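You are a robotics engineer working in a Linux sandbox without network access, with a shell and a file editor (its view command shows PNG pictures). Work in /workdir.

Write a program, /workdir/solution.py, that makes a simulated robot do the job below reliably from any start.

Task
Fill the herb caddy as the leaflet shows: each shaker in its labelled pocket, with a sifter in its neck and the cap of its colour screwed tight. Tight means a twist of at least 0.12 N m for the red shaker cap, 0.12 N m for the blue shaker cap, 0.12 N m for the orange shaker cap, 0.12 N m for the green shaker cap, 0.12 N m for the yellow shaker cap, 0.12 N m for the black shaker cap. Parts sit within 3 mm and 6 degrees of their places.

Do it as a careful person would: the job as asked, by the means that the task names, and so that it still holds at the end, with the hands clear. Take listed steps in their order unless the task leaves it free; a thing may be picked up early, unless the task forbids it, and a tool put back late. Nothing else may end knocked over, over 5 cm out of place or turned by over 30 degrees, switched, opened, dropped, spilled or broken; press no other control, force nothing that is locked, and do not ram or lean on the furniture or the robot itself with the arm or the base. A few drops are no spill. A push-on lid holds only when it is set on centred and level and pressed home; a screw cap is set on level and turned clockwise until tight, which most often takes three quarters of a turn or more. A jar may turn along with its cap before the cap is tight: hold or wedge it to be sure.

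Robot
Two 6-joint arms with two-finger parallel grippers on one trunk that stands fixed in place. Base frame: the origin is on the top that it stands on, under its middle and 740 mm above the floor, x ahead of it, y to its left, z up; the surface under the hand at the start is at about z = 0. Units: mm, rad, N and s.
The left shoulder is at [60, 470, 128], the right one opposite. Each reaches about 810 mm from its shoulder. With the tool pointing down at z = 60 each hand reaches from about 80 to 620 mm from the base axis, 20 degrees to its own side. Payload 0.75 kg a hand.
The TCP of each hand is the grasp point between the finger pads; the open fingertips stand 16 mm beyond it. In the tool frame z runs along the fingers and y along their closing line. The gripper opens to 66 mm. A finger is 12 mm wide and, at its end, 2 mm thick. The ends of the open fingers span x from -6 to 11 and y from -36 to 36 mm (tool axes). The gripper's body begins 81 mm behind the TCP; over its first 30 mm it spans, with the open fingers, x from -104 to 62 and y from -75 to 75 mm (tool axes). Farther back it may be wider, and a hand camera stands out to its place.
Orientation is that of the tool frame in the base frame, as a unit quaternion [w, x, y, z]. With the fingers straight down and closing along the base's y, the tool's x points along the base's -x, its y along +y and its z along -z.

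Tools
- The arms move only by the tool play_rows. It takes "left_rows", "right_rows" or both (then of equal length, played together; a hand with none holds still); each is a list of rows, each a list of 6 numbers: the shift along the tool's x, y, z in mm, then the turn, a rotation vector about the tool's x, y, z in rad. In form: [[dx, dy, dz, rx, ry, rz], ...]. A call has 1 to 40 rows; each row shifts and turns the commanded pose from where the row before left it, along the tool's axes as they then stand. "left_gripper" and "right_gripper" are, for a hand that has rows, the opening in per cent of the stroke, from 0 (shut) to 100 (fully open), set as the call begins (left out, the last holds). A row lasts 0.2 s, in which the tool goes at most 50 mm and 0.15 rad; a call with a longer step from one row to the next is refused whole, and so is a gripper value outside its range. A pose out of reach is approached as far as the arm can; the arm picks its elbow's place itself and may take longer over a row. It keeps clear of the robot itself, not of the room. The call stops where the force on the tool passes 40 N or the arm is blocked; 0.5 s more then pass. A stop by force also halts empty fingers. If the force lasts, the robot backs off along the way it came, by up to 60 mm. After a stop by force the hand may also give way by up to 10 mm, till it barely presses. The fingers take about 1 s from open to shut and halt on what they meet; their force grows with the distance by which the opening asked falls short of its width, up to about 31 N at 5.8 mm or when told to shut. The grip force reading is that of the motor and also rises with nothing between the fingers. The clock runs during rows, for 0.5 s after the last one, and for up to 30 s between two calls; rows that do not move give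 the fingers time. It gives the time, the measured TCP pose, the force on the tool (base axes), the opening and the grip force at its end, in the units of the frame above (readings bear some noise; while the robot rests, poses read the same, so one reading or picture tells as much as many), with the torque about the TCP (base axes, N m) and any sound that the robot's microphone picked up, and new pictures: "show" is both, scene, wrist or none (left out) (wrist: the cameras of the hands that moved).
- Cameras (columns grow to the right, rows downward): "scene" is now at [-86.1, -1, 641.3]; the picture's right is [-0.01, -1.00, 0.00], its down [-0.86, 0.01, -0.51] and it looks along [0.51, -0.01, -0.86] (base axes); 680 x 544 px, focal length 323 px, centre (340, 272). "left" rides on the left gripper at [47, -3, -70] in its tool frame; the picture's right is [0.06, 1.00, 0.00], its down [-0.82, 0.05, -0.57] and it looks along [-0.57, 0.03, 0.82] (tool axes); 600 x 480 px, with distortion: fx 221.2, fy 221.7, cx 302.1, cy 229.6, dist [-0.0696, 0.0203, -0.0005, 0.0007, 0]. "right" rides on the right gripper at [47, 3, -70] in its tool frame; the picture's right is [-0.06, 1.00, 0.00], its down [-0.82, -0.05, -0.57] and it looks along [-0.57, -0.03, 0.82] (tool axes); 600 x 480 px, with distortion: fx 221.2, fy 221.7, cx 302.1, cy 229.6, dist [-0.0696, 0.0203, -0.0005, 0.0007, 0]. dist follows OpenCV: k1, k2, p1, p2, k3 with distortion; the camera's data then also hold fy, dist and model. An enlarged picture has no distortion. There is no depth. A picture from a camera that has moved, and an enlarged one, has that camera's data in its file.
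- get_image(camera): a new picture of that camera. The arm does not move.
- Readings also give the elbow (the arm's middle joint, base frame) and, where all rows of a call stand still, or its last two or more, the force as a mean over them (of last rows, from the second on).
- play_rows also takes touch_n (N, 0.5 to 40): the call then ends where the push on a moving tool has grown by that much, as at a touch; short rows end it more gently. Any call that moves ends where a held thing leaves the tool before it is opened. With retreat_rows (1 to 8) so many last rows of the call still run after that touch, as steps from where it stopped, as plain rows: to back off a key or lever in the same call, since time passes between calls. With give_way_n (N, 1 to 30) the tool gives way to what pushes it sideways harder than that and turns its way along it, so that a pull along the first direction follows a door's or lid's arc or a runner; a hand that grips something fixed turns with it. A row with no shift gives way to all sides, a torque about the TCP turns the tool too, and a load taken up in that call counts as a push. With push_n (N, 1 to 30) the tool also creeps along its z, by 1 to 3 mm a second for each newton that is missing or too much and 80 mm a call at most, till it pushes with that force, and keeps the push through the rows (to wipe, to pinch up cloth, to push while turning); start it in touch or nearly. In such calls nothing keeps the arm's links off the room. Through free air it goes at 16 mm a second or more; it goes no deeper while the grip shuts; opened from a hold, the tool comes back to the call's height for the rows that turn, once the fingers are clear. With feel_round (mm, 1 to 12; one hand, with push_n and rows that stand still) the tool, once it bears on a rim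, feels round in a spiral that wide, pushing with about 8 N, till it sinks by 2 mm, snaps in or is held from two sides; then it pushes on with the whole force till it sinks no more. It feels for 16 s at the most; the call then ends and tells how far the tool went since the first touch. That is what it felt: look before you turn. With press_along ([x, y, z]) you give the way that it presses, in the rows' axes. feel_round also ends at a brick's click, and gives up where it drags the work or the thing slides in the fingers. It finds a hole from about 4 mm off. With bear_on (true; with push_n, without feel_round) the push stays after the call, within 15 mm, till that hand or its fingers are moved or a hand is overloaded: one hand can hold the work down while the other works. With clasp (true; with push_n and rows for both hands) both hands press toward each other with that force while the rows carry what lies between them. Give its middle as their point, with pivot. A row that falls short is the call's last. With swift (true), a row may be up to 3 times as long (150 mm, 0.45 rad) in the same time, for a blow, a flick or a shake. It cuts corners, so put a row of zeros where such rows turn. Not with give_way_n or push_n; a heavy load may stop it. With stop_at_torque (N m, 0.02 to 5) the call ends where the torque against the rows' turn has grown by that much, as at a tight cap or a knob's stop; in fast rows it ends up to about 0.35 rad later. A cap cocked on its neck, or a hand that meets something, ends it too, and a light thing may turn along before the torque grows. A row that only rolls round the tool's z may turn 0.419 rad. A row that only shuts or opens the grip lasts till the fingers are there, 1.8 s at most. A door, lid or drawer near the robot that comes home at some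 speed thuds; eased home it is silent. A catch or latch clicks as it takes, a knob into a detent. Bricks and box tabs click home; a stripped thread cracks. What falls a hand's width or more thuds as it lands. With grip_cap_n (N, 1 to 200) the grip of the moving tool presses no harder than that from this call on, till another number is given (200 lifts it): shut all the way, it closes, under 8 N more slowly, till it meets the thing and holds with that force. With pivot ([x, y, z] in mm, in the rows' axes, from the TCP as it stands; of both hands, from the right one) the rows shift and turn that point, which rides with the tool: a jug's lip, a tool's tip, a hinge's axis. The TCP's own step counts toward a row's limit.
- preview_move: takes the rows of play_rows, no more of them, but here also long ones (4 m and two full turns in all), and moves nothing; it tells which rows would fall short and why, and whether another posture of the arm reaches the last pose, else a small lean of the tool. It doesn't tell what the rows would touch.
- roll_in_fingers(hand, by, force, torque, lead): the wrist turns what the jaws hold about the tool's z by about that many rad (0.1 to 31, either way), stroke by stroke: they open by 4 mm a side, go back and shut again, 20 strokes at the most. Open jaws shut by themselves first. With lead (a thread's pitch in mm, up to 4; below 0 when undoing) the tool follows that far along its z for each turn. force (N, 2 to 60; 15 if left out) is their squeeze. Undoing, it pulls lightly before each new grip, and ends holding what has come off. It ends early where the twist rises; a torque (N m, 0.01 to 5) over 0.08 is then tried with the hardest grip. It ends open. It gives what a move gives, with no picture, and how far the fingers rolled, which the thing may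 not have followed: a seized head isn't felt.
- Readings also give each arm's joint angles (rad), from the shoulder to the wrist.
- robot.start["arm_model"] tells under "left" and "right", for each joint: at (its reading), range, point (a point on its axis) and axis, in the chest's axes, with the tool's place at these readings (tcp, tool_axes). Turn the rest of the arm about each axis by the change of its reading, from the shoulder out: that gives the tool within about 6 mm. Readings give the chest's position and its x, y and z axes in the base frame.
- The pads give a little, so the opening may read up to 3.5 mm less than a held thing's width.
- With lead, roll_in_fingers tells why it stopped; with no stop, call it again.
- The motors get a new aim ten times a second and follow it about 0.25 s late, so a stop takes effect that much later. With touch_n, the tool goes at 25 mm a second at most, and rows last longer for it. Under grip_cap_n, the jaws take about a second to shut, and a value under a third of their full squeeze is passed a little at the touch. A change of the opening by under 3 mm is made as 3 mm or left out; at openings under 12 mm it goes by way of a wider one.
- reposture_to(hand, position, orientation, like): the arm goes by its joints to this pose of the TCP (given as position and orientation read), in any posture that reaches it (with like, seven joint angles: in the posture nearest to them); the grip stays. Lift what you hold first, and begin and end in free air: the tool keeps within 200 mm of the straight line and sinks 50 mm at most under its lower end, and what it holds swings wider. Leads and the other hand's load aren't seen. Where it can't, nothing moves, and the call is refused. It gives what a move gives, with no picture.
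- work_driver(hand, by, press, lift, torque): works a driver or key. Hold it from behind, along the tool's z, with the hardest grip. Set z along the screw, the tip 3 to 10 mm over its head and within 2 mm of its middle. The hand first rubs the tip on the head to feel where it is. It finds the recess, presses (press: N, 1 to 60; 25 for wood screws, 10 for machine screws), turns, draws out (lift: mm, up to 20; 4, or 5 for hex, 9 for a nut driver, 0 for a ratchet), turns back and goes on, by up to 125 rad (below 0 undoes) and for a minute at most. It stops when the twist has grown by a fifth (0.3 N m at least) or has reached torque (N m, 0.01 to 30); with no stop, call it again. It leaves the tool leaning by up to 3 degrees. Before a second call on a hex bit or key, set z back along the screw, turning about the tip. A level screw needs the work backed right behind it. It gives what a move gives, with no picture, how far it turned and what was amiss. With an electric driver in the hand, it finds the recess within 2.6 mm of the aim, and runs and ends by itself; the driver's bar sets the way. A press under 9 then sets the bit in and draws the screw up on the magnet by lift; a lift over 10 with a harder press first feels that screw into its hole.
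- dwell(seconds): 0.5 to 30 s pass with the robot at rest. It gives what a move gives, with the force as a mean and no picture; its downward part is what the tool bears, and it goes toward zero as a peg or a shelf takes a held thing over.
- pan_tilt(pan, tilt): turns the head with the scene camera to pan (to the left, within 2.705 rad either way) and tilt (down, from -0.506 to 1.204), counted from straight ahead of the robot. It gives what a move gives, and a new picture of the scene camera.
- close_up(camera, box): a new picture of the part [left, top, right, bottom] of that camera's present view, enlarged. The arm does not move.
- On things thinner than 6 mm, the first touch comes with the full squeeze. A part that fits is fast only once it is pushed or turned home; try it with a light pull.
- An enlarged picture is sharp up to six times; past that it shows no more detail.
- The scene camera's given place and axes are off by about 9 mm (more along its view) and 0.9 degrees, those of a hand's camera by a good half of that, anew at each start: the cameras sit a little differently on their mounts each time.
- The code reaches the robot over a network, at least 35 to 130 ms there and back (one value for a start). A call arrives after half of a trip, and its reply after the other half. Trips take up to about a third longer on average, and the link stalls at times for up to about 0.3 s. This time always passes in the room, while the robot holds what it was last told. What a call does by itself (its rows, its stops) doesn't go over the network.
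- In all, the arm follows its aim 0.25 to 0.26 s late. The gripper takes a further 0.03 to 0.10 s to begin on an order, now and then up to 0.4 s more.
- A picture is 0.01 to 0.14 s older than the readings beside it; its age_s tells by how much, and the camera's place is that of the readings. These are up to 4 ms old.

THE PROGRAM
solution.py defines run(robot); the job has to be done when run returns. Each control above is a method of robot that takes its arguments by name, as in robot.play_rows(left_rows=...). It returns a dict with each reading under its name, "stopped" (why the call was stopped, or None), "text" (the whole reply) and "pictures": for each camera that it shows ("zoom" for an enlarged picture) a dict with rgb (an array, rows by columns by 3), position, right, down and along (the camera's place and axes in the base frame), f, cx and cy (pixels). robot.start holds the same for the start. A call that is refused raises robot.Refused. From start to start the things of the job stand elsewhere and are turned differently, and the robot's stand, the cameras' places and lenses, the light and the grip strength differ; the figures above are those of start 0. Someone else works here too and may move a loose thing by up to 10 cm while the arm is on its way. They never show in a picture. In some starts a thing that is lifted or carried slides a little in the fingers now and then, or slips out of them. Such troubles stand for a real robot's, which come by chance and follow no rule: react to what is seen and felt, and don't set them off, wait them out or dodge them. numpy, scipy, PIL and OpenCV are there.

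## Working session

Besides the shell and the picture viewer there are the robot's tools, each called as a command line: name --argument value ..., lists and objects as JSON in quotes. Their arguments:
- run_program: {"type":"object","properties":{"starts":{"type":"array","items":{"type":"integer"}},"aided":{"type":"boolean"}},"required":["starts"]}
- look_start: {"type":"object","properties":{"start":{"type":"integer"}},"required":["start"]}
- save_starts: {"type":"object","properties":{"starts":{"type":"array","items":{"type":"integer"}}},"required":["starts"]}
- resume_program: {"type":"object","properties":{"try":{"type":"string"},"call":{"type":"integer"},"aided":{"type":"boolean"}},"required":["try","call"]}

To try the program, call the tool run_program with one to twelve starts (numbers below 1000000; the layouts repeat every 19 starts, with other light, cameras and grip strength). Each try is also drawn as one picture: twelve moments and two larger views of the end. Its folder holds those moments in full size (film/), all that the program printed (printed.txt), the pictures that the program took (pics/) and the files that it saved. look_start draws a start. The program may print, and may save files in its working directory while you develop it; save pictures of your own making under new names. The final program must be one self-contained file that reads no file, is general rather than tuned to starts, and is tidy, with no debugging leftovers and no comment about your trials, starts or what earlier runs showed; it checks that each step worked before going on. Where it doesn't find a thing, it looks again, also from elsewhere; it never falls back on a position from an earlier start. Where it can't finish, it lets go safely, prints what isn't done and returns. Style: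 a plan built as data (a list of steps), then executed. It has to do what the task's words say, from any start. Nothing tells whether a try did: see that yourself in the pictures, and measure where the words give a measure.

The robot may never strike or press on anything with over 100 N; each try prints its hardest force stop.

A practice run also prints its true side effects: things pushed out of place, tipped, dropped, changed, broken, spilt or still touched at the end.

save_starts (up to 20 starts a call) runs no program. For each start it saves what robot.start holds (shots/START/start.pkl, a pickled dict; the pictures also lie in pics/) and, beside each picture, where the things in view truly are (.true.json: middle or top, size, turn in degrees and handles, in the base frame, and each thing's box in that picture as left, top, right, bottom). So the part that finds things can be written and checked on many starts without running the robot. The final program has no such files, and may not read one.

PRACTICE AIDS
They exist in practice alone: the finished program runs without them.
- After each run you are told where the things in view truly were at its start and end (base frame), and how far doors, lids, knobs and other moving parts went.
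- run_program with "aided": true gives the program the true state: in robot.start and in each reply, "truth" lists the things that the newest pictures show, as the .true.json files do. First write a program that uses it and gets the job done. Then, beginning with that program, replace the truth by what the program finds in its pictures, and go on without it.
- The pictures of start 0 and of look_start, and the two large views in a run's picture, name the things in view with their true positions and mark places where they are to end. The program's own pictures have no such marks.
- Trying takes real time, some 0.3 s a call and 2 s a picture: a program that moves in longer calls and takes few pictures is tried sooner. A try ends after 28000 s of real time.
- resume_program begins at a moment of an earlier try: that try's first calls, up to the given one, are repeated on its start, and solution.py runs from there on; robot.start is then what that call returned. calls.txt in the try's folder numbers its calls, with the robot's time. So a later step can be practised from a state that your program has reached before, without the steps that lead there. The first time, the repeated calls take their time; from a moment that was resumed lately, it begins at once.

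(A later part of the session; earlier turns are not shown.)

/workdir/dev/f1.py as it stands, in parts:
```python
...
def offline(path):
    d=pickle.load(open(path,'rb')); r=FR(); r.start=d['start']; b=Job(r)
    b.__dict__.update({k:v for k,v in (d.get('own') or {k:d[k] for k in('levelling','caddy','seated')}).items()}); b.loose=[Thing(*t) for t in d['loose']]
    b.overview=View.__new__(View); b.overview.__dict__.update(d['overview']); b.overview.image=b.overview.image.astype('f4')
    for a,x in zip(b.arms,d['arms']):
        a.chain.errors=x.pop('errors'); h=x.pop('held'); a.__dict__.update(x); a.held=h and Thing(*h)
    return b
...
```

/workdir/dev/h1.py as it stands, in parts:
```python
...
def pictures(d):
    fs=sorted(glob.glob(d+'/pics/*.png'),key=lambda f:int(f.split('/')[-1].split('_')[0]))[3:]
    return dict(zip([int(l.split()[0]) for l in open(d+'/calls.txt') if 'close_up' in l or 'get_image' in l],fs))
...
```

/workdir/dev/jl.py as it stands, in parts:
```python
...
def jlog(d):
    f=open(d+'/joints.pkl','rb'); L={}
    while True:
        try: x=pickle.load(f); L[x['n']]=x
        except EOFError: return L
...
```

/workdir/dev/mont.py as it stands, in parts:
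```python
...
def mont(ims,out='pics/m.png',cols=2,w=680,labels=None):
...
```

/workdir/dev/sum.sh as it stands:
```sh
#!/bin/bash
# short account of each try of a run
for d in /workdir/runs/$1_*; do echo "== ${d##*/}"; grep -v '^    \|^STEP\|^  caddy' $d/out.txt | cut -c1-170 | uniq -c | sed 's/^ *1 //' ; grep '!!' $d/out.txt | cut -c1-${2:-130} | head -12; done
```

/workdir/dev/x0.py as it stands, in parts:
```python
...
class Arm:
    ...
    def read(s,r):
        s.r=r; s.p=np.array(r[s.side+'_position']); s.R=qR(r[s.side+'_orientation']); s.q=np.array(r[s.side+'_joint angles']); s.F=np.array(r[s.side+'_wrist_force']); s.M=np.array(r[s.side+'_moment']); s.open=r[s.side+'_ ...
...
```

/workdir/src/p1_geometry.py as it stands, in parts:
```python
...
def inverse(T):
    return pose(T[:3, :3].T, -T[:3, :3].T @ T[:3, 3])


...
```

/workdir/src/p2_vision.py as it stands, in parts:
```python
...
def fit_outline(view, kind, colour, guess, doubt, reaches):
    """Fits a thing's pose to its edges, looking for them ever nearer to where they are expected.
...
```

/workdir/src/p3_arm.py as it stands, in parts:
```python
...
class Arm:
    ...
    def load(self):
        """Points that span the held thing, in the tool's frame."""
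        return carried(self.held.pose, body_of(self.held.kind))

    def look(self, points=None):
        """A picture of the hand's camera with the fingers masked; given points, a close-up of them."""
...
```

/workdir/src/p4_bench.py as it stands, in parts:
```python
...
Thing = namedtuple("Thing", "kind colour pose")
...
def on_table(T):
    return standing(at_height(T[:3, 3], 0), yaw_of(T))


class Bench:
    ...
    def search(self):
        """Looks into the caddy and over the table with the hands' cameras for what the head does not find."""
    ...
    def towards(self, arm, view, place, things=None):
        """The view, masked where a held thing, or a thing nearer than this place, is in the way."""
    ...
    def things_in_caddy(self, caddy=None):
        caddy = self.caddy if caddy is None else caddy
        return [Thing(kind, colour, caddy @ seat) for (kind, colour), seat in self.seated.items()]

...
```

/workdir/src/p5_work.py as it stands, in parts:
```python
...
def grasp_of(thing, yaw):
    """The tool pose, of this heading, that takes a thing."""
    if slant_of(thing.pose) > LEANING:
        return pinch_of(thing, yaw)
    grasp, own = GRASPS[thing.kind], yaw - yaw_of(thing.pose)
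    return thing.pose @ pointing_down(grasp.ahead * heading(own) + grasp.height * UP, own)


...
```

```bash
cd /workdir; dev/sum.sh 038; awk '/^STEP 20/,0' runs/038_start112/out.txt | cut -c1-170 | head -150
```

```text
== 038_start102
stand the blue shaker in its pocket: the shaker is not where it was
put a sifter in the orange shaker: the sifter does not sit well in the fingers
DONE call 954 t 1499.9 real 2101
    !! 99 stopped in row 3 (right hand): it sank and bears again, or is held from two sides; the commanded pose is now the measure
    !! 190 stopped in row 3 (right hand): it sank and bears again, or is held from two sides; the commanded pose is now the measur
== 038_start104
stand the orange shaker in its pocket: the caddy was not where it had been
DONE call 970 t 1428.6 real 2034
    !! 144 stopped in row 3 (right hand): it sank and bears again, or is held from two sides; the commanded pose is now the measur
== 038_start105
screw the black cap tight: the cap does not sit in its place
DONE call 890 t 1376.9 real 1929
    !! 250 stopped in row 3 (right hand): it sank and bears again, or is held from two sides; the commanded pose is now the measur
== 038_start106
stand the blue shaker in its pocket: the shaker is not where it was
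DONE call 896 t 1341.4 real 1905
== 038_start108
screw the black cap tight: the cap does not sit in its place
DONE call 987 t 1525.2 real 2099
    !! 260 stopped in row 3 (right hand): it sank and bears again, or is held from two sides; the commanded pose is now the measur
== 038_start109
      2 put a sifter in the black shaker: the sifter does not sit in its place
DONE call 1007 t 1526.3 real 2240
    !! 823 stopped in row 3 (right hand): it sank and bears again, or is held from two sides; the commanded pose is now the measur
== 038_start111
put a sifter in the yellow shaker: the part has gone from under the hand
DONE call 927 t 1391.1 real 1966
== 038_start112
put a sifter in the black shaker: the sifter does not go in
screw the black cap tight: the cap does not go in
screw the black cap tight: the cap does not sit well in the fingers
      5 screw the black cap tight: the cap is not where it was
FAILED screw the black cap tight
    !! 204 stopped in row 3 (left hand): it sank and bears again, or is held from two sides; the commanded pose is now the measure
    !! 512 stopped in row 3 (right hand): it sank and bears again, or is held from two sides; the commanded pose is now the measur
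    !! 523 stopped in row 3 (right hand): it sank and bears again, or is held from two sides; the commanded pose is now the measur
    !! 535 stopped in row 3 (right hand): it sank and bears again, or is held from two sides; the commanded pose is now the measur
    !! 582 stopped in row 3 (right hand): it sank and bears again, or is held from two sides; the commanded pose is now the measur
    !! 594 stopped in row 3 (right hand): it sank and bears again, or is held from two sides; the commanded pose is now the measur
    !! 1011 stopped in row 3 (right hand): it sank and bears again, or is held from two sides; the commanded pose is now the measu
    !! 1051 stopped in row 3 (right hand): it sank and bears again, or is held from two sides; the commanded pose is now the measu
STEP 20 screw the black cap tight call 969 t 1450.6 real 2033
      see cap black w20 [-1.5  0.6  2.8 -0.   0.   5. ] s1.00 n95 #972
    examine ('[ 369.8 -369.9   16.4]', 'slant 0') #971-972
      see cap black w8 [-0.2  0.  -0.9  0.  -0.2  4.2] s0.96 n98 #974
    pick ('right', 'cap', 'black', '[ 371.3 -370.4    2.4] y-7.5 t0.0', 41.5) #969-977
    check_caddy [ 0.2 -0.   0.2  0. ] #979-980
      see shaker black w2 [ 0.4  0.5 -0.2  0.1  0.1 -0.2] s0.81 n51 #981
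      see cap black w8 [-1.   1.6  0.4 -0.3  1.  -0.2] s0.84 n65 #982
    check_held [-1.7 -1.3 20.2] y41.2 t1.3 p1 #981-982
    dip ('8.8', '[-0.7  1.6 -4.6]', [-3.5, -6.7, 2.5]) #985-986
    dip ('6.3', '[ 0.2  0.3 -1. ]', [-2.3, -5.6, 5.0]) #986-987
    lower (False, '[-1.1  1.7 13.8 -0.7 -0.2]', 'r496') #983-987
    check_caddy [-0.   0.1  0.   0. ] #990-991
      see shaker black w2 [ 0.  -0.4 -0.1 -0.  -0.1  0.2] s0.69 n46 #992
      see cap black w8 [ 0.  -0.   0.  -0.  -0.2 -0.4] s0.82 n63 #993
    check_held [-1.6 -1.3 20.2] y41.6 t1.0 p1 #992-993
    dip ('8.9', '[-0.  -0.1 -5. ]', [-2.5, -6.5, 3.2]) #996-997
    dip ('6.0', '[0.1 0.2 0.3]', [-4.4, -7.2, 4.5]) #997-998
    lower (False, '[ 0.  -0.3 14.8  0.6  0.3]', 'r496') #994-998
    check_caddy [ 0.1  0.1 -0.2 -0. ] #1001-1002
      see shaker black w2 [ 0.   0.  -0.2 -0.  -0.1 -0. ] s0.70 n46 #1003
      see cap black w8 [-0.1  0.1 -0.1  0.2  0.5  0.1] s0.87 n67 #1004
    check_held [-1.8 -1.3 20.3] y41.5 t1.6 p1 #1003-1004
    dip ('9.3', '[ 0.2  0.7 -5.4]', [-3.4, -5.3, 4.1]) #1008-1009
    dip ('5.8', '[0.1 0.2 0.3]', [-2.4, -4.7, 6.9]) #1009-1010
    FEEL 1011 ['the right tool went since the first touch: [-0.2, 2.9, -13.3]']
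    !! 1011 stopped in row 3 (right hand): it sank and bears again, or is held from two sides; the commanded pose is now the measured one []
    lower (False, '[-0.   4.2  1.7 -0.7 -0.2]', 'r496') #1005-1012
    check_caddy [-0.2  0.1  0.1 -0. ] #1015-1016
      see shaker black w2 NONE #1017
      see cap black w8 [-1.2  0.4 -0.3  0.8  2.6 -2.7] s0.78 n61 #1018
        tipped [-1.5  0.5 -0.3  1.4  3.6 -0.6] s0.83 n64
    check_held [-3.3 -1.4 20.6] y41.9 t5.4 p5 #1017-1018
    dip ('11.9', '[-0.5  2.5 -1.8]', [-2.4, -3.8, 16.2]) #1028-1029
    dip ('12.1', '[0.5 1.  0.2]', [-4.1, -8.1, 19.9]) #1029-1030
    FEEL 1031 ['the right tool went since the first touch: [-0.5, -0.6, -1.3]']
    lower (False, '[ 0.8  3.3 19.2  2.6 -0.2]', 'r496') #1019-1032
    check_caddy [-0.  -0.2 -0.   0. ] #1035-1036
      see shaker black w2 NONE #1037
      see cap black w8 [-0.5  0.2  2.  -0.8 -0.1 -1.3] s0.84 n63 #1038
    check_held [-3.7 -1.5 18.5] y43.2 t5.1 p5 #1037-1038
    dip ('10.8', '[-0.3  1.6 -2.3]', [-1.6, -3.0, 16.6]) #1048-1049
    dip ('10.5', '[ 0.8  2.6 -0.8]', [-2.3, -4.3, 17.0]) #1049-1050
    FEEL 1051 ['the right tool went since the first touch: [1.6, 0.9, -18.6]']
    !! 1051 stopped in row 3 (right hand): it sank and bears again, or is held from two sides; the commanded pose is now the measured one []
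    lower (False, '[ 2.1  6.4  0.1  7.  -0.4]', 'r496') #1039-1052
screw the black cap tight: the cap does not go in
    survey ([], []) #1059-1065
    check_caddy [-0.1  0.   0.1 -0. ] #1068-1069
      see shaker black w2 NONE #1070
      see cap black w8 NONE #1071
      see cap black w8 NONE #1071
    check_held [-3.7 -1.5 18.5] y43.2 t5.1 p5 #1070-1071
screw the black cap tight: the cap does not sit well in the fingers
    survey ([], []) #1075-1081
      see cap black w8 NONE #1084
      see cap black w8 NONE #1084
    check_held [-3.7 -1.5 18.5] y43.2 t5.1 p5 #1083-1084
    touch_down ('[168.3 -80.9  11.4]', 'slant 0', 'pitch 5', '[-1.6 -0.8 -1.5 -0.4  0.1  0.3]') #1084-1086
    set_down [168.3 -81.    0. ] y47.0 t0.0 #1081-1089
      see cap black w20 NONE #1094
    examine ('[166.4 -94.2  21.8]', 'slant 93') #1093-1094
      see cap black w8 [-0.4 -0.2 -0.1  0.9 -6.6  0.2] s0.76 n99 #1096
    pick ('right', 'cap', 'black', '[168.3 -81.    0. ] y47.0 t0.0', 42.2) #1091-1103
    turning_place (array([ 120., -195.,    0.]), 2.927048746965519) #1103-1103
      see cap black w8 [-0.7  1.5  2.3  1.3 -0.6  0.3] s0.69 n70 #1106
    check_held [14.  -1.3  4.5] y-1.3 t87.1 p-93 #1105-1106
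    touch_down ('[ 119.4 -194.6   21.8]', 'slant 90', 'pitch -93', '[-0.7  0.4  1.5  0.2 -0.  -0.2]') #1107-1109
      see cap black w8 [-4.2  2.9  6.9  4.4  0.3  1.8] s0.50 n42 #1117
    check_held [13.5 -1.8  7.7] y15.9 t49.0 p-49 #1116-1117
    touch_down ('[ 120.3 -195.1   11.8]', 'slant 2', 'pitch -49', '[ 0.3 -0.1  0.9 -0.2  0.4 -0.5]') #1118-1120
    set_down [ 120.3 -194.8    0. ] y141.9 t0.0 #1103-1123
      see cap black w20 NONE #1126
screw the black cap tight: the cap is not where it was
    survey ([('cap', 'black')], []) #1132-1138
    survey ([('cap', 'black')], []) #1138-1142
    search [] #1142-1145
      see cap black w20 NONE #1148
screw the black cap tight: the cap is not where it was
    survey ([('cap', 'black')], []) #1154-1160
    survey ([('cap', 'black')], []) #1160-1164
    search [] #1164-1167
      see cap black w20 NONE #1170
screw the black cap tight: the cap is not where it was
    survey ([('cap', 'black')], []) #1176-1182
    survey ([('cap', 'black')], []) #1182-1186
    search [] #1186-1201
      see cap black w20 NONE #1204
screw the black cap tight: the cap is not where it was
    survey ([('cap', 'black')], []) #1210-1216
    survey ([('cap', 'black')], []) #1216-1220
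    search [] #1220-1223
      see cap black w20 NONE #1226
screw the black cap tight: the cap is not where it was
FAILED screw the black cap tight
```

```bash
cd /workdir && awk '/^STEP 14/,/^STEP 15/' runs/038_start112/out.txt | cut -c1-130 | head -120; awk '/^STEP 8 /,/^STEP 9/' runs/038_start112/out.txt | cut -c1-130; cat dev/fv.py
```

```text
STEP 14 put a sifter in the black shaker call 450 t 643.0 real 795
      see sifter None w20 [-4.3 -1.2  1.3 -0.  -0.  -0.3] s0.98 n96 #455
    examine ('[283.2 245.8  10.2]', 'slant 0') #454-455
      see sifter None w8 [-0.  -0.2 -0.8  0.  -0.1  0.4] s0.99 n99 #457
    pick ('left', 'sifter', None, '[287.6 247.    1.9] y35.7 t0.0', 34.1) #450-460
      see sifter None w8 [ 0.3 -0.6  1.4  0.5  0.4 -0.3] s1.00 n93 #463
    check_held [ 3.   0.1 22. ] y-75.3 t0.5 p-0 #462-463
    touch_down ('[170.7   5.2   7. ]', 'slant 0', 'pitch -0', '[ 0.7  0.3  0.1 -0.1  0.1 -0. ]') #463-465
    set_down [170.7   5.2   0. ] y0.2 t0.0 #460-468
      see sifter None w20 [ 0.7  1.4  0.4  0.  -0.   0.1] s1.00 n98 #473
    examine ('[171.4   6.6   7.4]', 'slant 0') #472-473
      see sifter None w8 [-0.1 -0.1 -0.7  0.   0.   0.3] s1.00 n100 #475
    pick ('right', 'sifter', None, '[170.7   5.2   0. ] y0.2 t0.0', 33.8) #468-481
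    check_caddy [ 0.1 -0.2 -0.2  0. ] #483-484
      see shaker black w2 [-0.  -0.2 -0.  -0.1  0.   0.4] s0.76 n58 #485
      see sifter None w8 [-3.2  2.5  0.2  0.6  0.8 -0.1] s0.97 n91 #486
    check_held [-0.3 -1.6 24.2] y90.1 t0.9 p1 #485-486
    dip ('8.6', '[-0.1  0.3 -5.9]', [0.7, 2.2, 9.4]) #488-489
    dip ('4.6', '[ 0.1  0.2 -0. ]', [-1.4, -1.8, 5.4]) #489-490
    lower (False, '[0.6 0.4 5.2 0.1 0.1]', 'r496') #486-490
    check_caddy [-0.2 -0.1  0.1  0. ] #493-494
      see shaker black w2 [ 0.   0.1 -0.2 -0.1  0.1 -0.2] s0.78 n60 #495
      see sifter None w8 [ 0.4  0.1  0.4  0.2 -0.3 -0.3] s0.99 n92 #496
    check_held [ 0.1 -1.8 23.8] y90.4 t0.9 p1 #495-496
    dip ('8.3', '[-0.1 -0.1 -5.1]', [1.2, 1.4, 7.6]) #499-500
    dip ('5.1', '[0.2 0.4 0. ]', [1.8, 2.4, 10.7]) #500-501
    lower (False, '[-0.   1.1  5.6  0.5 -0.4]', 'r496') #496-501
    check_caddy [-0.   0.  -0.1 -0. ] #504-505
      see shaker black w2 [-0.   0.  -0.2 -0.1  0.   0.2] s0.74 n57 #506
      see sifter None w8 [ 0.2 -0.1  0.1 -0.2 -0.6 -0.3] s0.97 n90 #507
    check_held [ 0.3 -1.8 23.7] y90.8 t0.7 p-0 #506-507
    dip ('8.9', '[ 0.   0.  -6.4]', [0.4, 1.6, 6.2]) #509-510
    dip ('4.4', '[0.1 0.3 0.6]', [-4.8, -7.0, 6.1]) #510-511
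    FEEL 512 ['the right tool went since the first touch: [0.2, 5.4, -6.1]']
    !! 512 stopped in row 3 (right hand): it sank and bears again, or is held from two sides; the commanded pose is now the measur
    lower (False, '[-0.2  4.3 -1.  -0.3 -0.2]', 'r496') #507-513
    check_caddy [ 0.3  0.2 -0.1  0. ] #516-517
      see shaker black w2 [ 0.1 -0.9 -0.1 -0.1  0.1  0.1] s0.78 n62 #518
      see sifter None w8 [ 0.3 -0.2  1.  -0.7 -0.  -1.4] s0.99 n92 #519
    check_held [ 0.6 -1.6 22.7] y92.2 t0.3 p-0 #518-519
    dip ('7.6', '[-0.5 -0.1 -4.1]', [-5.2, -8.5, 1.3]) #520-521
    dip ('5.5', '[0. 0. 0.]', [-1.1, -2.7, 7.5]) #521-522
    FEEL 523 ['the right tool went since the first touch: [-0.3, 4.5, -5.7]']
    !! 523 stopped in row 3 (right hand): it sank and bears again, or is held from two sides; the commanded pose is now the measur
    lower (False, '[ 0.7  5.2  0.8 -0.3 -0.4]', 'r495') #519-524
    check_caddy [0. 0. 0. 0.] #527-528
      see shaker black w2 [-0.1 -0.  -0.  -0.1 -0.1  0. ] s0.79 n63 #529
      see sifter None w8 [-0.3  0.1  0.2 -0.  -0.1  0.2] s1.00 n94 #530
    check_held [ 0.3 -1.6 22.4] y91.9 t0.4 p-0 #529-530
    dip ('8.5', '[-0.1 -0.2 -5.7]', [-0.3, 0.5, 6.6]) #532-533
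    dip ('4.8', '[ 0.2  0.4 -0. ]', [0.2, -0.7, 7.3]) #533-534
    FEEL 535 ['the right tool went since the first touch: [-0.4, 5.4, -5.8]']
    !! 535 stopped in row 3 (right hand): it sank and bears again, or is held from two sides; the commanded pose is now the measur
    lower (False, '[-0.2  5.8 -0.2 -0.  -0.4]', 'r495') #530-536
put a sifter in the black shaker: the sifter does not go in
    survey ([], []) #543-549
    check_caddy [-0.2 -0.1 -0.  -0. ] #552-553
      see shaker black w2 [-0.1  0.1 -0.1 -0.1  0.1 -0.2] s0.79 n63 #554
      see sifter None w8 [ 0.1 -0.1  0.5 -0.3 -0.1 -1. ] s0.99 n92 #555
    check_held [ 0.4 -1.5 21.9] y92.9 t0.6 p-1 #554-555
    dip ('8.8', '[-0.1 -0.2 -5.4]', [-2.3, -3.7, 4.7]) #561-562
    dip ('5.4', '[0.1 0.3 0.6]', [-6.8, -8.6, 6.2]) #562-563
    lower (False, '[ 0.4  0.5  6.4 -0.1  0.4]', 'r495') #555-563
    check_caddy [0.3 0.1 0.  0. ] #566-567
      see shaker black w2 [ 0.1  0.1 -0.  -0.1  0.   0. ] s0.75 n60 #568
      see sifter None w8 [ 0.2  0.   0.2  0.2 -0.3 -0.3] s0.98 n91 #569
    check_held [ 0.5 -1.6 21.7] y93.2 t0.8 p-1 #568-569
    dip ('9.9', '[-0.1 -0.2 -5.9]', [-4.4, -6.7, 3.2]) #570-571
    dip ('6.0', '[0. 0. 0.]', [-2.3, -3.2, 6.9]) #571-572
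    lower (False, '[ 0.   0.1  6.5 -0.1 -0.1]', 'r495') #569-572
    check_caddy [ 0.   0.  -0.1 -0. ] #575-576
      see shaker black w2 [-0.1  0.   0.  -0.1  0.1  0.3] s0.82 n66 #577
      see sifter None w8 [ 0.1  0.1 -0.1  0.3 -0.7 -0.4] s0.99 n92 #578
    check_held [ 0.6 -1.8 21.8] y93.6 t1.5 p-1 #577-578
    dip ('9.3', '[ 0.1  0.2 -5.4]', [0.4, 0.1, 8.3]) #579-580
    dip ('5.8', '[ 0.1  0.2 -0. ]', [-4.6, -9.1, 6.4]) #580-581
    FEEL 582 ['the right tool went since the first touch: [0.5, 3.2, -5.5]']
    !! 582 stopped in row 3 (right hand): it sank and bears again, or is held from two sides; the commanded pose is now the measur
    lower (False, '[ 0.5  4.5  0.4  0.3 -0.3]', 'r495') #578-583
    check_caddy [-0.3 -0.2  0.3  0. ] #586-587
      see shaker black w2 [ 0.1 -0.1 -0.1 -0.1 -0.2  0.1] s0.78 n63 #588
      see sifter None w8 [ 0.1  0.   0.3  0.1 -0.2 -0.1] s1.00 n93 #589
    check_held [ 0.6 -1.8 21.4] y93.7 t1.7 p-2 #588-589
    dip ('7.7', '[-0. -0. -4.]', [-0.3, -0.9, 6.3]) #591-592
    dip ('5.7', '[0.3 0.5 0.4]', [-3.8, -7.6, 6.2]) #592-593
    FEEL 594 ['the right tool went since the first touch: [0.1, 4.7, -5.7]']
    !! 594 stopped in row 3 (right hand): it sank and bears again, or is held from two sides; the commanded pose is now the measur
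    lower (False, '[ 0.1  4.2  0.3  0.2 -0.2]', 'r495') #589-595
    check_caddy [ 0.1  0.2 -0.  -0. ] #598-599
      see shaker black w2 [ 0.4 -0.2 -0.1  0.   0.  -0.1] s0.73 n59 #600
      see sifter None w8 [ 0.3 -0.   0.4  0.1 -0.7 -0.3] s1.00 n94 #601
    check_held [ 0.9 -1.8 21. ] y93.9 t2.4 p-2 #600-601
    dip ('8.7', '[-0.2  0.1 -6.4]', [-1.1, -2.5, 3.7]) #602-603
    dip ('4.3', '[-0.5  1.2 -0.9]', [-4.7, -6.7, 3.7]) #603-604
    FEEL 605 ['the right tool went since the first touch: [0.1, 0.9, -0.5]']
    dip ('3.8', '[-0.3  0.2  0. ]', [-1.1, -2.7, 6.3]) #606-607
      see sifter None w8 [-0.7  0.3 -0.6  0.5  0.6 -0.3] s1.00 n94 #608
    check_held [ 0.2 -1.9 21.6] y94.2 t2.0 p-2 #607-608
    lower (True, '[-0.3  0.6 -0.8  0.7  0.1]', 'r495') #601-608
      see sifter black w10 [-0.2  0.3 -0.6  0.   0.   1.4] s1.00 n100 #613
    confirm [ 0.5 -0.2 67.4] y159.6 t0.0 #611-613
STEP 15 put a sifter in the yellow shaker call 613 t 858.4 real 1126
STEP 8 stand the black shaker in its pocket call 265 t 397.5 real 487
      see shaker black w20 [-0.5  0.9  2.5  0.2  0.1 -0.1] s0.81 n91 #268
    examine ('[ 444.1 -297.6   41.5]', 'slant 0') #267-268
      see shaker black w8 [ 0.1  0.2 -0.6  0.1 -0.  -1.2] s0.87 n97 #270
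    pick ('right', 'shaker', 'black', '[ 444.5 -298.4    2. ] y4.0 t0.1', 41.5) #265-274
    check_caddy [-0.3 -0.2  0.4 -0. ] #276-277
      see shaker black w8 [ 1.7  1.2 -0.4  0.8 -0.3  1.3] s0.71 n57 #278
    check_held [ 2.5 -1.7 57.9] y178.7 t0.6 p0 #277-278
    dip ('9.6', '[-0.3 -0.5 -8.1]', [-0.7, 0.0, 2.6]) #279-280
    dip ('3.5', '[ 0.4  0.7 -0. ]', [-0.2, 0.0, 6.0]) #280-281
    lower (False, '[ 0.3  0.9 18.5  0.1 -0. ]', 'r496') #278-281
    check_caddy [-0.  -0.3 -0.   0. ] #284-285
      see shaker black w8 [ 0.5  0.4 -0.7  0.4 -0.5  0.4] s0.66 n54 #286
    check_held [ 2.  -2.2 58.6] y178.4 t1.2 p1 #285-286
    dip ('8.1', '[ 0.   0.  -6.4]', [-4.4, -5.8, 1.3]) #292-293
    dip ('3.7', '[0.1 0.2 0.3]', [-3.1, -4.5, 3.7]) #293-294
    lower (False, '[ 0.2  0.9 19.   0.   0.2]', 'r495') #286-294
    check_caddy [0.  0.5 0.2 0. ] #297-298
      see shaker black w8 [-0.5  0.2  1.1  0.8  0.4 -0.5] s0.62 n48 #299
    check_held [ 1.9 -1.8 57.5] y178.9 t1.8 p2 #298-299
    dip ('8.6', '[ 0.1  0.2 -6. ]', [-0.4, -1.0, 0.6]) #301-302
    dip ('4.6', '[ 0.3  0.6 -1. ]', [0.3, 0.9, 2.7]) #302-303
    FEEL 304 ['the right tool went since the first touch: [-0.3, 0.9, -0.4]']
    dip ('3.6', '[-0.3 -0.5 -0.6]', [-1.3, -5.1, 3.2]) #305-306
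    lower (True, '[ 1.1  2.   0.1 -0.9 -0.4]', 'r496') #299-306
      see shaker black w10 [-0.3  0.2 -0.8 -0.  -0.  -1.2] s0.74 n81 #311
    confirm [-0.2 -0.3 -0.8] y-0.5 t0.0 #309-311
STEP 9 stand the yellow shaker in its pocket call 311 t 465.5 real 586
from ol import *
def fit(f):
    d=pickle.load(open(f,'rb')); v=View.__new__(View); v.__dict__.update(d['view']); v.image=v.image.astype('f4'); v.clear=v.clear.astype('f4'); d['view']=v; return d
if __name__=='__main__':
    ims=[];lab=[]
    for f in sys.argv[1:]:
        d=fit(f if '/' in f else glob.glob('runs/%s_start%s/fit_%04d_*.pkl'%(*f.split(':')[:2],int(f.split(':')[2])))[0]); T=d['fit'][0] if d['fit'] else d['guess']
        ims.append(overlay(d['view'],[(d['kind'],d['colour'],T)])); lab.append(f+(' none' if not d['fit'] else ' %.2f'%d['fit'][1]))
    mont(ims,cols=3 if len(ims)>4 else 2,w=600,labels=lab)
```

```bash
cd /workdir && head -c 700 $(ls shots/*/pics/*left.true.json shots/*/*left.true.json 2>/dev/null | head -1); echo; python3 - <<'E'
import re,glob,numpy as np
np.set_printoptions(precision=1,suppress=True)
for f in sorted(glob.glob('runs/038_*/out.txt')):
    step='';res={}
    L=open(f).read().split('\n'); n=0
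    for i,l in enumerate(L):
        if l.startswith('STEP'): step=l; n=0
        m=re.match(r"\s+lower \((\w+), '\[([^\]]*)\]', 'r(\d+)",l)
        if m:
            k='shaker' if 'stand' in step else 'sifter' if 'sifter' in step else 'cap'
            res.setdefault(k,{}).setdefault(step,[]).append(m[1][0])
    ys={}
    for l in L:
        m=re.match(r"\s+pick \('(\w+)'",l)
        if m: side=m[1]
        m=re.match(r"\s+check_held \[([^\]]*)\]",l)
        if m: ys.setdefault(side,[]).append(float(m[1].split()[1]))
    print(f[5:17],{k:' '.join(''.join(x) for x in v.values()) for k,v in res.items()},{s:np.median(v) for s,v in ys.items()})
E
grep -h -A3 FEEL runs/038_*/out.txt | grep 'FEEL\|lower' | cut -c1-110 | sed 's/tool went since the first touch//' | head -60
```

```text
{"time_s": 0.0, "things": [{"name": "bamboo herb caddy", "centre": [306.0, 25.0, 17.0], "size": [240.0, 170.0, 34.0], "yaw": 19.0, "tilt": 0, "foot_top_z": [0.0, 34.0], "box": [123, -24, 383, 205]}, {"name": "garlic shaker", "centre": [407.0, 371.0, 41.0], "size": [42.0, 42.0, 74.0], "yaw": -95.0, "tilt": 0, "foot_top_z": [4.0, 78.0], "box": [523, 146, 609, 198]}, {"name": "white sifter", "centre": [261.0, 371.0, 11.0], "size": [36.0, 36.0, 14.0], "yaw": -90.0, "tilt": 0, "foot_top_z": [4.0, 18.0], "box": [611, -12, 640, 35]}, {"name": "oregano shaker", "centre": [407.0, 299.0, 41.0], "size": [42.0, 42.0, 74.0], "yaw": -86.0, "tilt": 0, "foot_top_z": [4.0, 78.0], "box": [470, 146, 544, 199]}
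038_start102 {'shaker': 'FFT T FFT T T T', 'sifter': 'FFT FT T T T T', 'cap': 'FT T T T T FT'} {'right': np.float64(0.6), 'left': np.float64(0.4)}
038_start104 {'shaker': 'FT T T T T T', 'sifter': 'T T FT T T T', 'cap': 'T T FFT T T T'} {'right': np.float64(0.8), 'left': np.float64(0.2)}
038_start105 {'shaker': 'T T T FFT T T', 'sifter': 'T T T T T T', 'cap': 'T T T FT T T'} {'right': np.float64(1.1), 'left': np.float64(0.1)}
038_start106 {'shaker': 'T FFT T T T T', 'sifter': 'T T T T T T', 'cap': 'FFT T T T T T'} {'right': np.float64(0.8), 'left': np.float64(0.3)}
038_start108 {'shaker': 'T FFT T FFT T T', 'sifter': 'T T T T T T', 'cap': 'FT T T T T T'} {'right': np.float64(1.1), 'left': np.float64(0.2)}
038_start109 {'shaker': 'T FFT T T FT T', 'sifter': 'T T T FT FFTT T', 'cap': 'FT T T FFT FFT T'} {'right': np.float64(-1.3), 'left': np.float64(0.4)}
038_start111 {'shaker': 'T T T T T T', 'sifter': 'T T T T T T', 'cap': 'T T T T T T'} {'right': np.float64(-1.3), 'left': np.float64(-0.2)}
038_start112 {'shaker': 'T FFFT FT FT FFT T', 'sifter': 'T T FT T FFFFFFFFFT T', 'cap': 'FT FFT T T FFFFF'} {'right': np.float64(-1.6), 'left': np.float64(0.05)}
    FEEL 99 ['the right : [-0.4, 0.2, -19.0]']
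    lower (True, '[-0.7  0.3  0.  -0.3 -0. ]', 'r491') #94-101
    FEEL 190 ['the right : [1.8, 1.5, -19.0]']
    lower (True, '[ 2.3  2.   0.2 -0.5  0.5]', 'r538') #184-192
    FEEL 353 ['the right : [-0.1, 1.0, -0.8]']
    FEEL 144 ['the right : [-1.5, -1.8, -20.0]']
    lower (True, '[-2.  -1.1 -0.3 -0.2 -0.3]', 'r548') #133-146
    FEEL 250 ['the right : [-0.3, -0.1, -18.6]']
    lower (True, '[-0.1 -0.  -0.9  0.1  0.4]', 'r550') #244-252
    FEEL 160 ['the left : [-0.4, 1.0, 0.1]']
    lower (True, '[ 0.7  0.1 -0.7 -0.6  0.9]', 'r550') #153-162
    FEEL 260 ['the right : [-0.1, 0.3, -18.8]']
    lower (True, '[-0.6 -1.5 -0.9 -0.4  0.9]', 'r494') #248-262
    FEEL 436 ['the right : [-0.1, -1.8, -4.0]']
    FEEL 823 ['the right : [-0.9, 1.2, -5.4]']
    FEEL 899 ['the right : [-0.8, -1.5, -2.2]']
    FEEL 138 ['the right : [1.6, 0.3, 0.1]']
    lower (False, '[ 3.3  2.3  0.1  1.4 -0.3]', 'r542') #130-139
    FEEL 150 ['the right : [1.3, -0.4, 0.2]']
    lower (True, '[2.  2.3 0.8 1.7 0. ]', 'r542') #144-152
    FEEL 204 ['the left : [-1.6, 0.9, -19.4]']
    lower (True, '[-1.2 -0.7 -0.9 -0.2 -0.7]', 'r533') #198-206
    FEEL 304 ['the right : [-0.3, 0.9, -0.4]']
    lower (True, '[ 1.1  2.   0.1 -0.9 -0.4]', 'r496') #299-306
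    FEEL 512 ['the right : [0.2, 5.4, -6.1]']
    lower (False, '[-0.2  4.3 -1.  -0.3 -0.2]', 'r496') #507-513
    FEEL 523 ['the right : [-0.3, 4.5, -5.7]']
    lower (False, '[ 0.7  5.2  0.8 -0.3 -0.4]', 'r495') #519-524
    FEEL 535 ['the right : [-0.4, 5.4, -5.8]']
    lower (False, '[-0.2  5.8 -0.2 -0.  -0.4]', 'r495') #530-536
    FEEL 582 ['the right : [0.5, 3.2, -5.5]']
    lower (False, '[ 0.5  4.5  0.4  0.3 -0.3]', 'r495') #578-583
    FEEL 594 ['the right : [0.1, 4.7, -5.7]']
    lower (False, '[ 0.1  4.2  0.3  0.2 -0.2]', 'r495') #589-595
    FEEL 605 ['the right : [0.1, 0.9, -0.5]']
    FEEL 1011 ['the right : [-0.2, 2.9, -13.3]']
    lower (False, '[-0.   4.2  1.7 -0.7 -0.2]', 'r496') #1005-1012
    FEEL 1031 ['the right : [-0.5, -0.6, -1.3]']
    lower (False, '[ 0.8  3.3 19.2  2.6 -0.2]', 'r496') #1019-1032
    FEEL 1051 ['the right : [1.6, 0.9, -18.6]']
    lower (False, '[ 2.1  6.4  0.1  7.  -0.4]', 'r496') #1039-1052
```

```bash
cd /workdir && cat dev/jl.py dev/f1.py | head -60; sed -n 1,30p runs/038_start112/calls.txt | cut -c1-120
```

```text
from f1 import *
def jlog(d):
    f=open(d+'/joints.pkl','rb'); L={}
    while True:
        try: x=pickle.load(f); L[x['n']]=x
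        except EOFError: return L
def ps(T): return '%s y%.1f t%.1f'%(T[:3,3],np.degrees(yaw_of(T)),np.degrees(tilt_of(T)))
if __name__=='__main__':
    d='runs/'+sys.argv[1]; L=jlog(d); b=offline(d+'/state_04.pkl')
    for n in range(int(sys.argv[2]),int(sys.argv[3])+1):
        if n in L:
            x=L[n]; a=[a for a in b.arms if a.side==x['side']][0]
            print(n,x['side'],ps(a.chain.true_pose(x['joints'])),'dq',1000*(x['joints']-x['before']).round(3),'aim-q',1000*(x['aim']-x['joints']).round(3),'F',x['F'])
from ol import *
class FR:
    Refused=Exception
def offline(path):
    d=pickle.load(open(path,'rb')); r=FR(); r.start=d['start']; b=Job(r)
    b.__dict__.update({k:v for k,v in (d.get('own') or {k:d[k] for k in('levelling','caddy','seated')}).items()}); b.loose=[Thing(*t) for t in d['loose']]
    b.overview=View.__new__(View); b.overview.__dict__.update(d['overview']); b.overview.image=b.overview.image.astype('f4')
    for a,x in zip(b.arms,d['arms']):
        a.chain.errors=x.pop('errors'); h=x.pop('held'); a.__dict__.update(x); a.held=h and Thing(*h)
    return b
def topmap(b,z=0):
    G=at_height(grid(np.arange(600,-120,-2),np.arange(600,-600,-2)),z)
    im=np.clip(b.overview.sample(b.overview.pixels(G)),0,255).astype('u1')
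    return G,np.ascontiguousarray(im)
def px(p): return (int((600-p[1])/2),int((600-p[0])/2))
if __name__=='__main__':
    ims=[];lab=[]
    for f in sys.argv[1:]:
        b=offline(f); G,im=topmap(b); o=b.open_table(G)
        im[(o>32)&(o<37)]=(0,160,0); im[o==0]=(im[o==0]*.6).astype('u1')
        t0=time.time()
        P,room=b.free_places(b.arms); p=P[room.argmax()]; cv2.circle(im,px(p),14,(255,0,0),2); print(f,'relay',p,room.max())
        for a in b.arms:
            t0=time.time(); p,yaw=b.turning_place(a); print('  turn',a.side,p,np.degrees(yaw).round(),'r',a.chain.radius(p).round(),'%.1fs'%(time.time()-t0))
            cv2.circle(im,px(p),14,(0,0,255),2); cv2.line(im,px(p),px(p+80*heading(yaw)),(0,0,255),2)
        ims.append(im); lab.append(f[5:])
    mont(ims,cols=3,w=600,labels=lab)
1 0.8 s reposture_to
2 5.2 s play_rows
3 6.0 s reposture_to
4 8.0 s play_rows
5 8.1 s get_image
6 8.2 s close_up
7 8.7 s close_up
8 8.8 s close_up
9 17.9 s reposture_to
10 21.4 s play_rows
11 21.5 s get_image
12 22.6 s reposture_to
13 25.1 s play_rows
14 25.2 s get_image
15 26.3 s reposture_to
16 29.0 s play_rows
17 29.1 s get_image
18 30.1 s reposture_to
19 32.9 s play_rows
20 33.0 s get_image
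21 34.0 s reposture_to
22 39.2 s play_rows
23 39.3 s get_image
24 40.3 s reposture_to
25 43.7 s play_rows
26 43.8 s get_image
27 44.9 s reposture_to
28 47.5 s play_rows
29 47.5 s get_image
30 48.6 s reposture_to
```

```bash
cd /workdir && cat > dev/m1.py <<'E'
# all sightings of the caddy by the hands in a dev run
from h1 import *
def build(d):
    P=pictures(d); L=jlog(d); steps=[(int(l.split()[1]),int(re.search(r'call (\d+)',l)[1])) for l in open(d+'/out.txt') if l.startswith('STEP')]
    out=[]; b=None; cur=None
    for n,f in P.items():
        if not f.endswith(('left.png','right.png')): continue
        k=max(s for s,c in steps if c<n)
        if k!=cur:
            cur=k; g=d+'/state_%02d.pkl'%max(k,3)
            if not os.path.exists(g) or os.path.getsize(g)<1e5: break
            b=offline(g)
        side=f.split('_')[-1][:-4]; a=[a for a in b.arms if a.side==side][0]
        x=L[max(q for q in L if q<n and L[q]['side']==side)]; a.joints=x['joints'].copy(); pic=load(f)
        a.opening=[float(re.search(r'op ([\d.]+)',q)[1]) for q in open(d+'/moves.txt') if q.split()[0].isdigit() and int(q.split()[0])<n and ' '+a.side in q][-1]
        a.robot.get_image=lambda **k:{'pictures':{side:pic}}; v=a.look(); a.held=None
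        if x['held']:
            seat=inverse(grasp_of(Thing(x['held'],None,np.eye(4)),0)); a.held=Thing(x['held'],None,seat)
        v=b.towards(a,v,b.caddy[:3,3],b.things_in_caddy())
        fit=fit_outline(v,'caddy',None,on_table(b.caddy),(10,10,10,.05,.05,.05),(6,4,3,2,1.2,.8))
        if fit.seen>.5 and fit.count>=60:
            out.append(dict(n=n,step=k,side=side,joints=a.joints.copy(),last=x['joints']-x['before'],seen=inverse(v.camera)@fit.pose,firm=fit.firmness,count=fit.count,caddy=b.caddy,held=x['held'],pose=fit.pose,roll=a.wrist))
    return d,out
if __name__=='__main__':
    from multiprocessing import Pool
    R=dict(Pool(2).map(build,sorted(glob.glob('runs/%s_*'%sys.argv[1])))); pickle.dump(R,open('/tmp/%s_caddy.pkl'%sys.argv[1],'wb'))
E
time python3 dev/m1.py 038; cat > dev/m2.py <<'E'
from jl import *
R=pickle.load(open('/tmp/038_caddy.pkl','rb'))
for d,S in R.items():
    b=offline(d+'/state_04.pkl')
    for a in b.arms:
        cal=[s for s in S if s['side']==a.side and s['step']<3]; use=[s for s in S if s['side']==a.side and s['step']>3]
        t=lambda s:np.degrees(s['pose'][:2,2]); rms=lambda x:np.sqrt(np.mean(np.square(x),0))
        print(d[-3:],a.side[0],len(cal),len(use),'cal tilt',rms([t(s) for s in cal]),'xyz',rms([s['pose'][:3,3]-s['caddy'][:3,3] for s in cal]),'use tilt mean',np.mean([t(s) for s in use],0),'rms',rms([t(s) for s in use]),'cam',a.chain.errors[11:14].round(1),np.degrees(a.chain.errors[14:]).round(1),'q',np.degrees(a.chain.errors[:8]).round(1))
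E
python3 dev/m2.py
```

```text
102 r 8 21 cal tilt [0.13 0.08] xyz [0.13 0.15 0.29] use tilt mean [-0.07  0.12] rms [0.17 0.39] cam [-2.5 -1.  -6.2] [-0.5  0.4  0.2] q [ 1.8  0.1 -0.5 -2.5 -0.9 -0.9  0.  -0.2]
102 l 8 31 cal tilt [0.1  0.16] xyz [0.13 0.13 0.18] use tilt mean [-0.06 -0.11] rms [0.11 0.21] cam [1.7 1.6 5.3] [ 0.3  0.1 -0. ] q [-0.5 -0.3  0.2  1.   1.2  0.8  0.1  0.4]
104 r 8 1 cal tilt [0.03 0.08] xyz [0.13 0.09 0.1 ] use tilt mean [0.07 0.12] rms [0.07 0.12] cam [ 0.7 -2.9 -0.7] [ 0.  -0.1 -0.1] q [ 0.7  0.2 -0.  -1.5 -0.2  0.2 -0.2 -0. ]
104 l 8 40 cal tilt [0.14 0.27] xyz [0.16 0.21 0.46] use tilt mean [0.27 0.28] rms [0.3  0.44] cam [-6.2  3.1 -5.8] [-0.  -0.3  0.1] q [ 0.5  0.5 -0.2 -4.2 -0.5 -2.5  0.  -0.9]
105 r 8 24 cal tilt [0.08 0.14] xyz [0.08 0.11 0.12] use tilt mean [ 0.07 -0.03] rms [0.13 0.14] cam [-2.3  4.   9.1] [ 0.  -0.1 -0. ] q [ 0.  -0.2  0.2  1.5 -1.5  0.  -0.1 -0.1]
105 l 8 19 cal tilt [0.09 0.09] xyz [0.11 0.13 0.19] use tilt mean [-0.05 -0.08] rms [0.13 0.2 ] cam [-2.9  1.5  5.3] [-0.5 -0.2 -0. ] q [-0.7  0.   0.1  0.2 -1.2 -1.  -0.3  0.2]
106 r 8 18 cal tilt [0.08 0.07] xyz [0.04 0.05 0.07] use tilt mean [-0.19  0.04] rms [0.24 0.1 ] cam [-5.2  4.9  5.2] [0.4 0.6 0.4] q [ 0.3 -0.2  0.  -1.5  0.8 -1.3 -0.1 -0.2]
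106 l 8 21 cal tilt [0.17 0.06] xyz [0.08 0.12 0.11] use tilt mean [-0.12 -0.01] rms [0.55 0.15] cam [-1.4 -0.3 12.6] [0.3 0.1 0.1] q [ 0.5  0.  -0.   0.3 -0.2  0.4  0.   0. ]
108 r 8 15 cal tilt [0.15 0.05] xyz [0.12 0.1  0.22] use tilt mean [0.34 0.15] rms [0.75 0.35] cam [-2.1 -4.2 -5.8] [ 0.1 -0.1 -0.2] q [ 1.   0.3 -0.2 -2.8  2.1 -1.9 -0.1 -0.2]
108 l 8 33 cal tilt [0.45 0.26] xyz [0.32 0.23 0.52] use tilt mean [-0.2 -0.1] rms [0.85 0.32] cam [-2.7 -2.5 -0.9] [-0.2  0.1 -0.2] q [ 1.  -0.3  0.1 -1.6  2.5  3.1 -0.5  0.3]
109 r 8 25 cal tilt [0.06 0.03] xyz [0.1  0.1  0.16] use tilt mean [-0.04 -0.06] rms [0.14 0.13] cam [1.8 0.9 9.2] [ 0.   0.1 -0.2] q [-0.9 -0.1 -0.1  2.6  1.2 -2.4  0.1  0.4]
109 l 8 23 cal tilt [0.18 0.09] xyz [0.11 0.14 0.13] use tilt mean [0.06 0.07] rms [0.25 0.13] cam [-3.5  6.  -2.3] [-0.   0.1  0.2] q [-0.5 -0.1  0.2  0.8  1.1 -1.5  0.2 -0.2]
111 r 8 7 cal tilt [0.27 0.17] xyz [0.21 0.29 0.24] use tilt mean [ 0.23 -0.12] rms [0.56 0.28] cam [ 0.6  0.2 -2. ] [0.  0.4 0.1] q [-0.2  0.3  0.6 -2.   0.2 -1.9 -0.3  0.5]
111 l 8 34 cal tilt [0.22 0.09] xyz [0.17 0.09 0.28] use tilt mean [0.26 0.07] rms [0.37 0.18] cam [-3.6  1.8 -0.7] [-0.2 -0.1  0. ] q [ 0.6  0.2  0.1 -3.4 -1.5 -0.2 -0.  -0.2]
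112 r 8 48 cal tilt [0.05 0.03] xyz [0.15 0.19 0.15] use tilt mean [0.09 0.04] rms [0.51 0.09] cam [ 4.3 -2.2  0. ] [0.  0.2 0.1] q [ 0.1  0.1 -0.1 -0.4  2.   0.3 -0.2 -0.1]
112 l 8 12 cal tilt [0.22 0.08] xyz [0.14 0.07 0.14] use tilt mean [0.2  0.15] rms [0.38 0.17] cam [-1.  -5.4 -2.8] [-0.3  0.4  0.3] q [ 0.3  0.2  0.3 -2.1 -0.   0.  -0.1 -0.1]
real	0m30.640s
user	0m55.307s
sys	0m0.:00s
```

```bash
cd /workdir && cat > dev/pv.py <<'E'
# pictures of a dev run by call number
from h1 import *
d=glob.glob('runs/%s_start%s'%tuple(sys.argv[1].split(':')))[0]; P=pictures(d)
ns=[int(x) for x in sys.argv[2:]]
mont([load(P[n])['rgb'] for n in ns],cols=3,w=560,labels=[str(n) for n in ns])
E
python3 dev/pv.py 038:112 484 485 608 612 613 981 && echo ok; python3 dev/jl.py 038_start112 483 513 | cut -c1-200
```

```text
ok
483 right [300.28 -30.52 136.21] y164.7 t0.2 dq [ -276.   -51.  -252.     4.   305. -1574.] aim-q [ -2. -31.  -3.   1.  -2.  -6.] F [3.3, 6.9, -0.2]
487 right [303.98 -31.57 115.42] y165.3 t1.0 dq [  3.  17.  38. -20. -66.  -3.] aim-q [  3. -10.   5.  -4.  -5.   7.] F [0.7, 1.4, 4.0]
488 right [303.67 -32.14 115.11] y164.9 t0.9 dq [0. 0. 1. 0. 2. 7.] aim-q [ -1. -21.  -5.   4.   3.  -0.] F [1.7, 0.2, 0.3]
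489 right [303.6  -31.85 109.17] y164.9 t0.9 dq [ 0. 12.  0.  1. -2.  0.] aim-q [-1. -4. -4. -1.  1. -0.] F [0.7, 2.2, 9.4]
490 right [303.69 -31.67 109.17] y164.9 t0.8 dq [ 0.  0.  0.  0. -1.  0.] aim-q [-1.  0. -4. -0.  0. -0.] F [-1.4, -1.8, 5.4]
491 right [303.6  -31.85 109.17] y164.9 t0.9 dq [0. 0. 0. 0. 1. 0.] aim-q [ -1. -21.  -4.  -0.  -2.  -0.] F [1.5, 3.7, 3.7]
492 right [303.26 -32.55 134.26] y164.9 t0.9 dq [  0. -14. -61.   0.  77.  -2.] aim-q [ -1. -33. -17.  -0.   7.  -2.] F [0.1, 0.9, -4.4]
493 right [304.06 -32.32 136.36] y165.0 t1.0 dq [ 0.  0. -7. -3.  5. -2.] aim-q [  3. -36.  -5.  -2.  -2.   2.] F [-0.1, -1.5, -3.7]
497 right [302.33 -32.55 115.09] y165.0 t0.6 dq [  3.  15.  45.   6. -66.   3.] aim-q [ 3. -7.  0.  0. -5.  5.] F [0.2, 1.2, 3.2]
498 right [301.84 -32.62 114.49] y165.0 t0.5 dq [ 0.  0.  2.  2. -1.  0.] aim-q [ -0. -21.  -6.  -3.  -1.   4.] F [3.6, 6.3, 0.8]
499 right [302.41 -31.57 114.5 ] y165.1 t0.6 dq [ 0.  0.  0.  0. -6. -2.] aim-q [ -0. -21.  -4.  -7.  -3.   3.] F [2.9, 4.1, 1.1]
500 right [302.35 -31.67 109.36] y165.1 t0.5 dq [ 0.  8.  4.  0. -5.  0.] aim-q [-0. -0. -8. -2.  4.  1.] F [1.2, 1.4, 7.6]
501 right [302.54 -31.31 109.36] y165.1 t0.5 dq [ 0.  0.  0.  0. -2.  0.] aim-q [-0.  1. -4. -2.  1.  1.] F [1.8, 2.4, 10.7]
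502 right [302.83 -30.79 109.37] y165.1 t0.5 dq [ 0.  0.  0.  0. -3.  0.] aim-q [ -0. -21.  -4.  -2.   2.   1.] F [4.0, 7.2, 2.3]
503 right [302.74 -31.82 134.93] y165.1 t0.6 dq [  0. -15. -61.  -2.  78.   0.] aim-q [ -0. -32. -16.   0.   4.   1.] F [0.1, 0.4, -3.9]
504 right [303.38 -32.75 136.26] y165.0 t1.1 dq [  0.   7. -16.  -5.  21.   2.] aim-q [ 4. -9. -8. -3. -2.  5.] F [-3.4, -6.5, -0.5]
508 right [301.48 -31.83 114.89] y165.1 t0.1 dq [  2.  14.  47.  12. -72.   0.] aim-q [-2. -5. -2.  2. -2.  2.] F [0.9, 1.5, 3.9]
509 right [302.35 -32.3  114.89] y164.8 t0.4 dq [ 0.  0.  0. -5.  0.  5.] aim-q [ -0. -20.  -5.  -4.  -1.   2.] F [-1.7, -3.4, -2.5]
510 right [302.35 -32.3  108.47] y164.8 t0.8 dq [ 0. 13.  0.  0. -1.  0.] aim-q [-0. -3. -5. -1. -0.  1.] F [0.4, 1.6, 6.2]
511 right [302.49 -32.04 109.06] y164.8 t0.8 dq [ 0.  0. -2.  0.  1.  0.] aim-q [-0.  1. -3. -1. -2.  1.] F [-4.8, -7.0, 6.1]
512 right [302.81 -26.63 102.56] y164.6 t0.6 dq [  5.  19. -10.  -1. -14.   9.] aim-q [ -5. -18.   7.  -0.  12.  -8.] F [-1.7, -3.3, -1.6]
```

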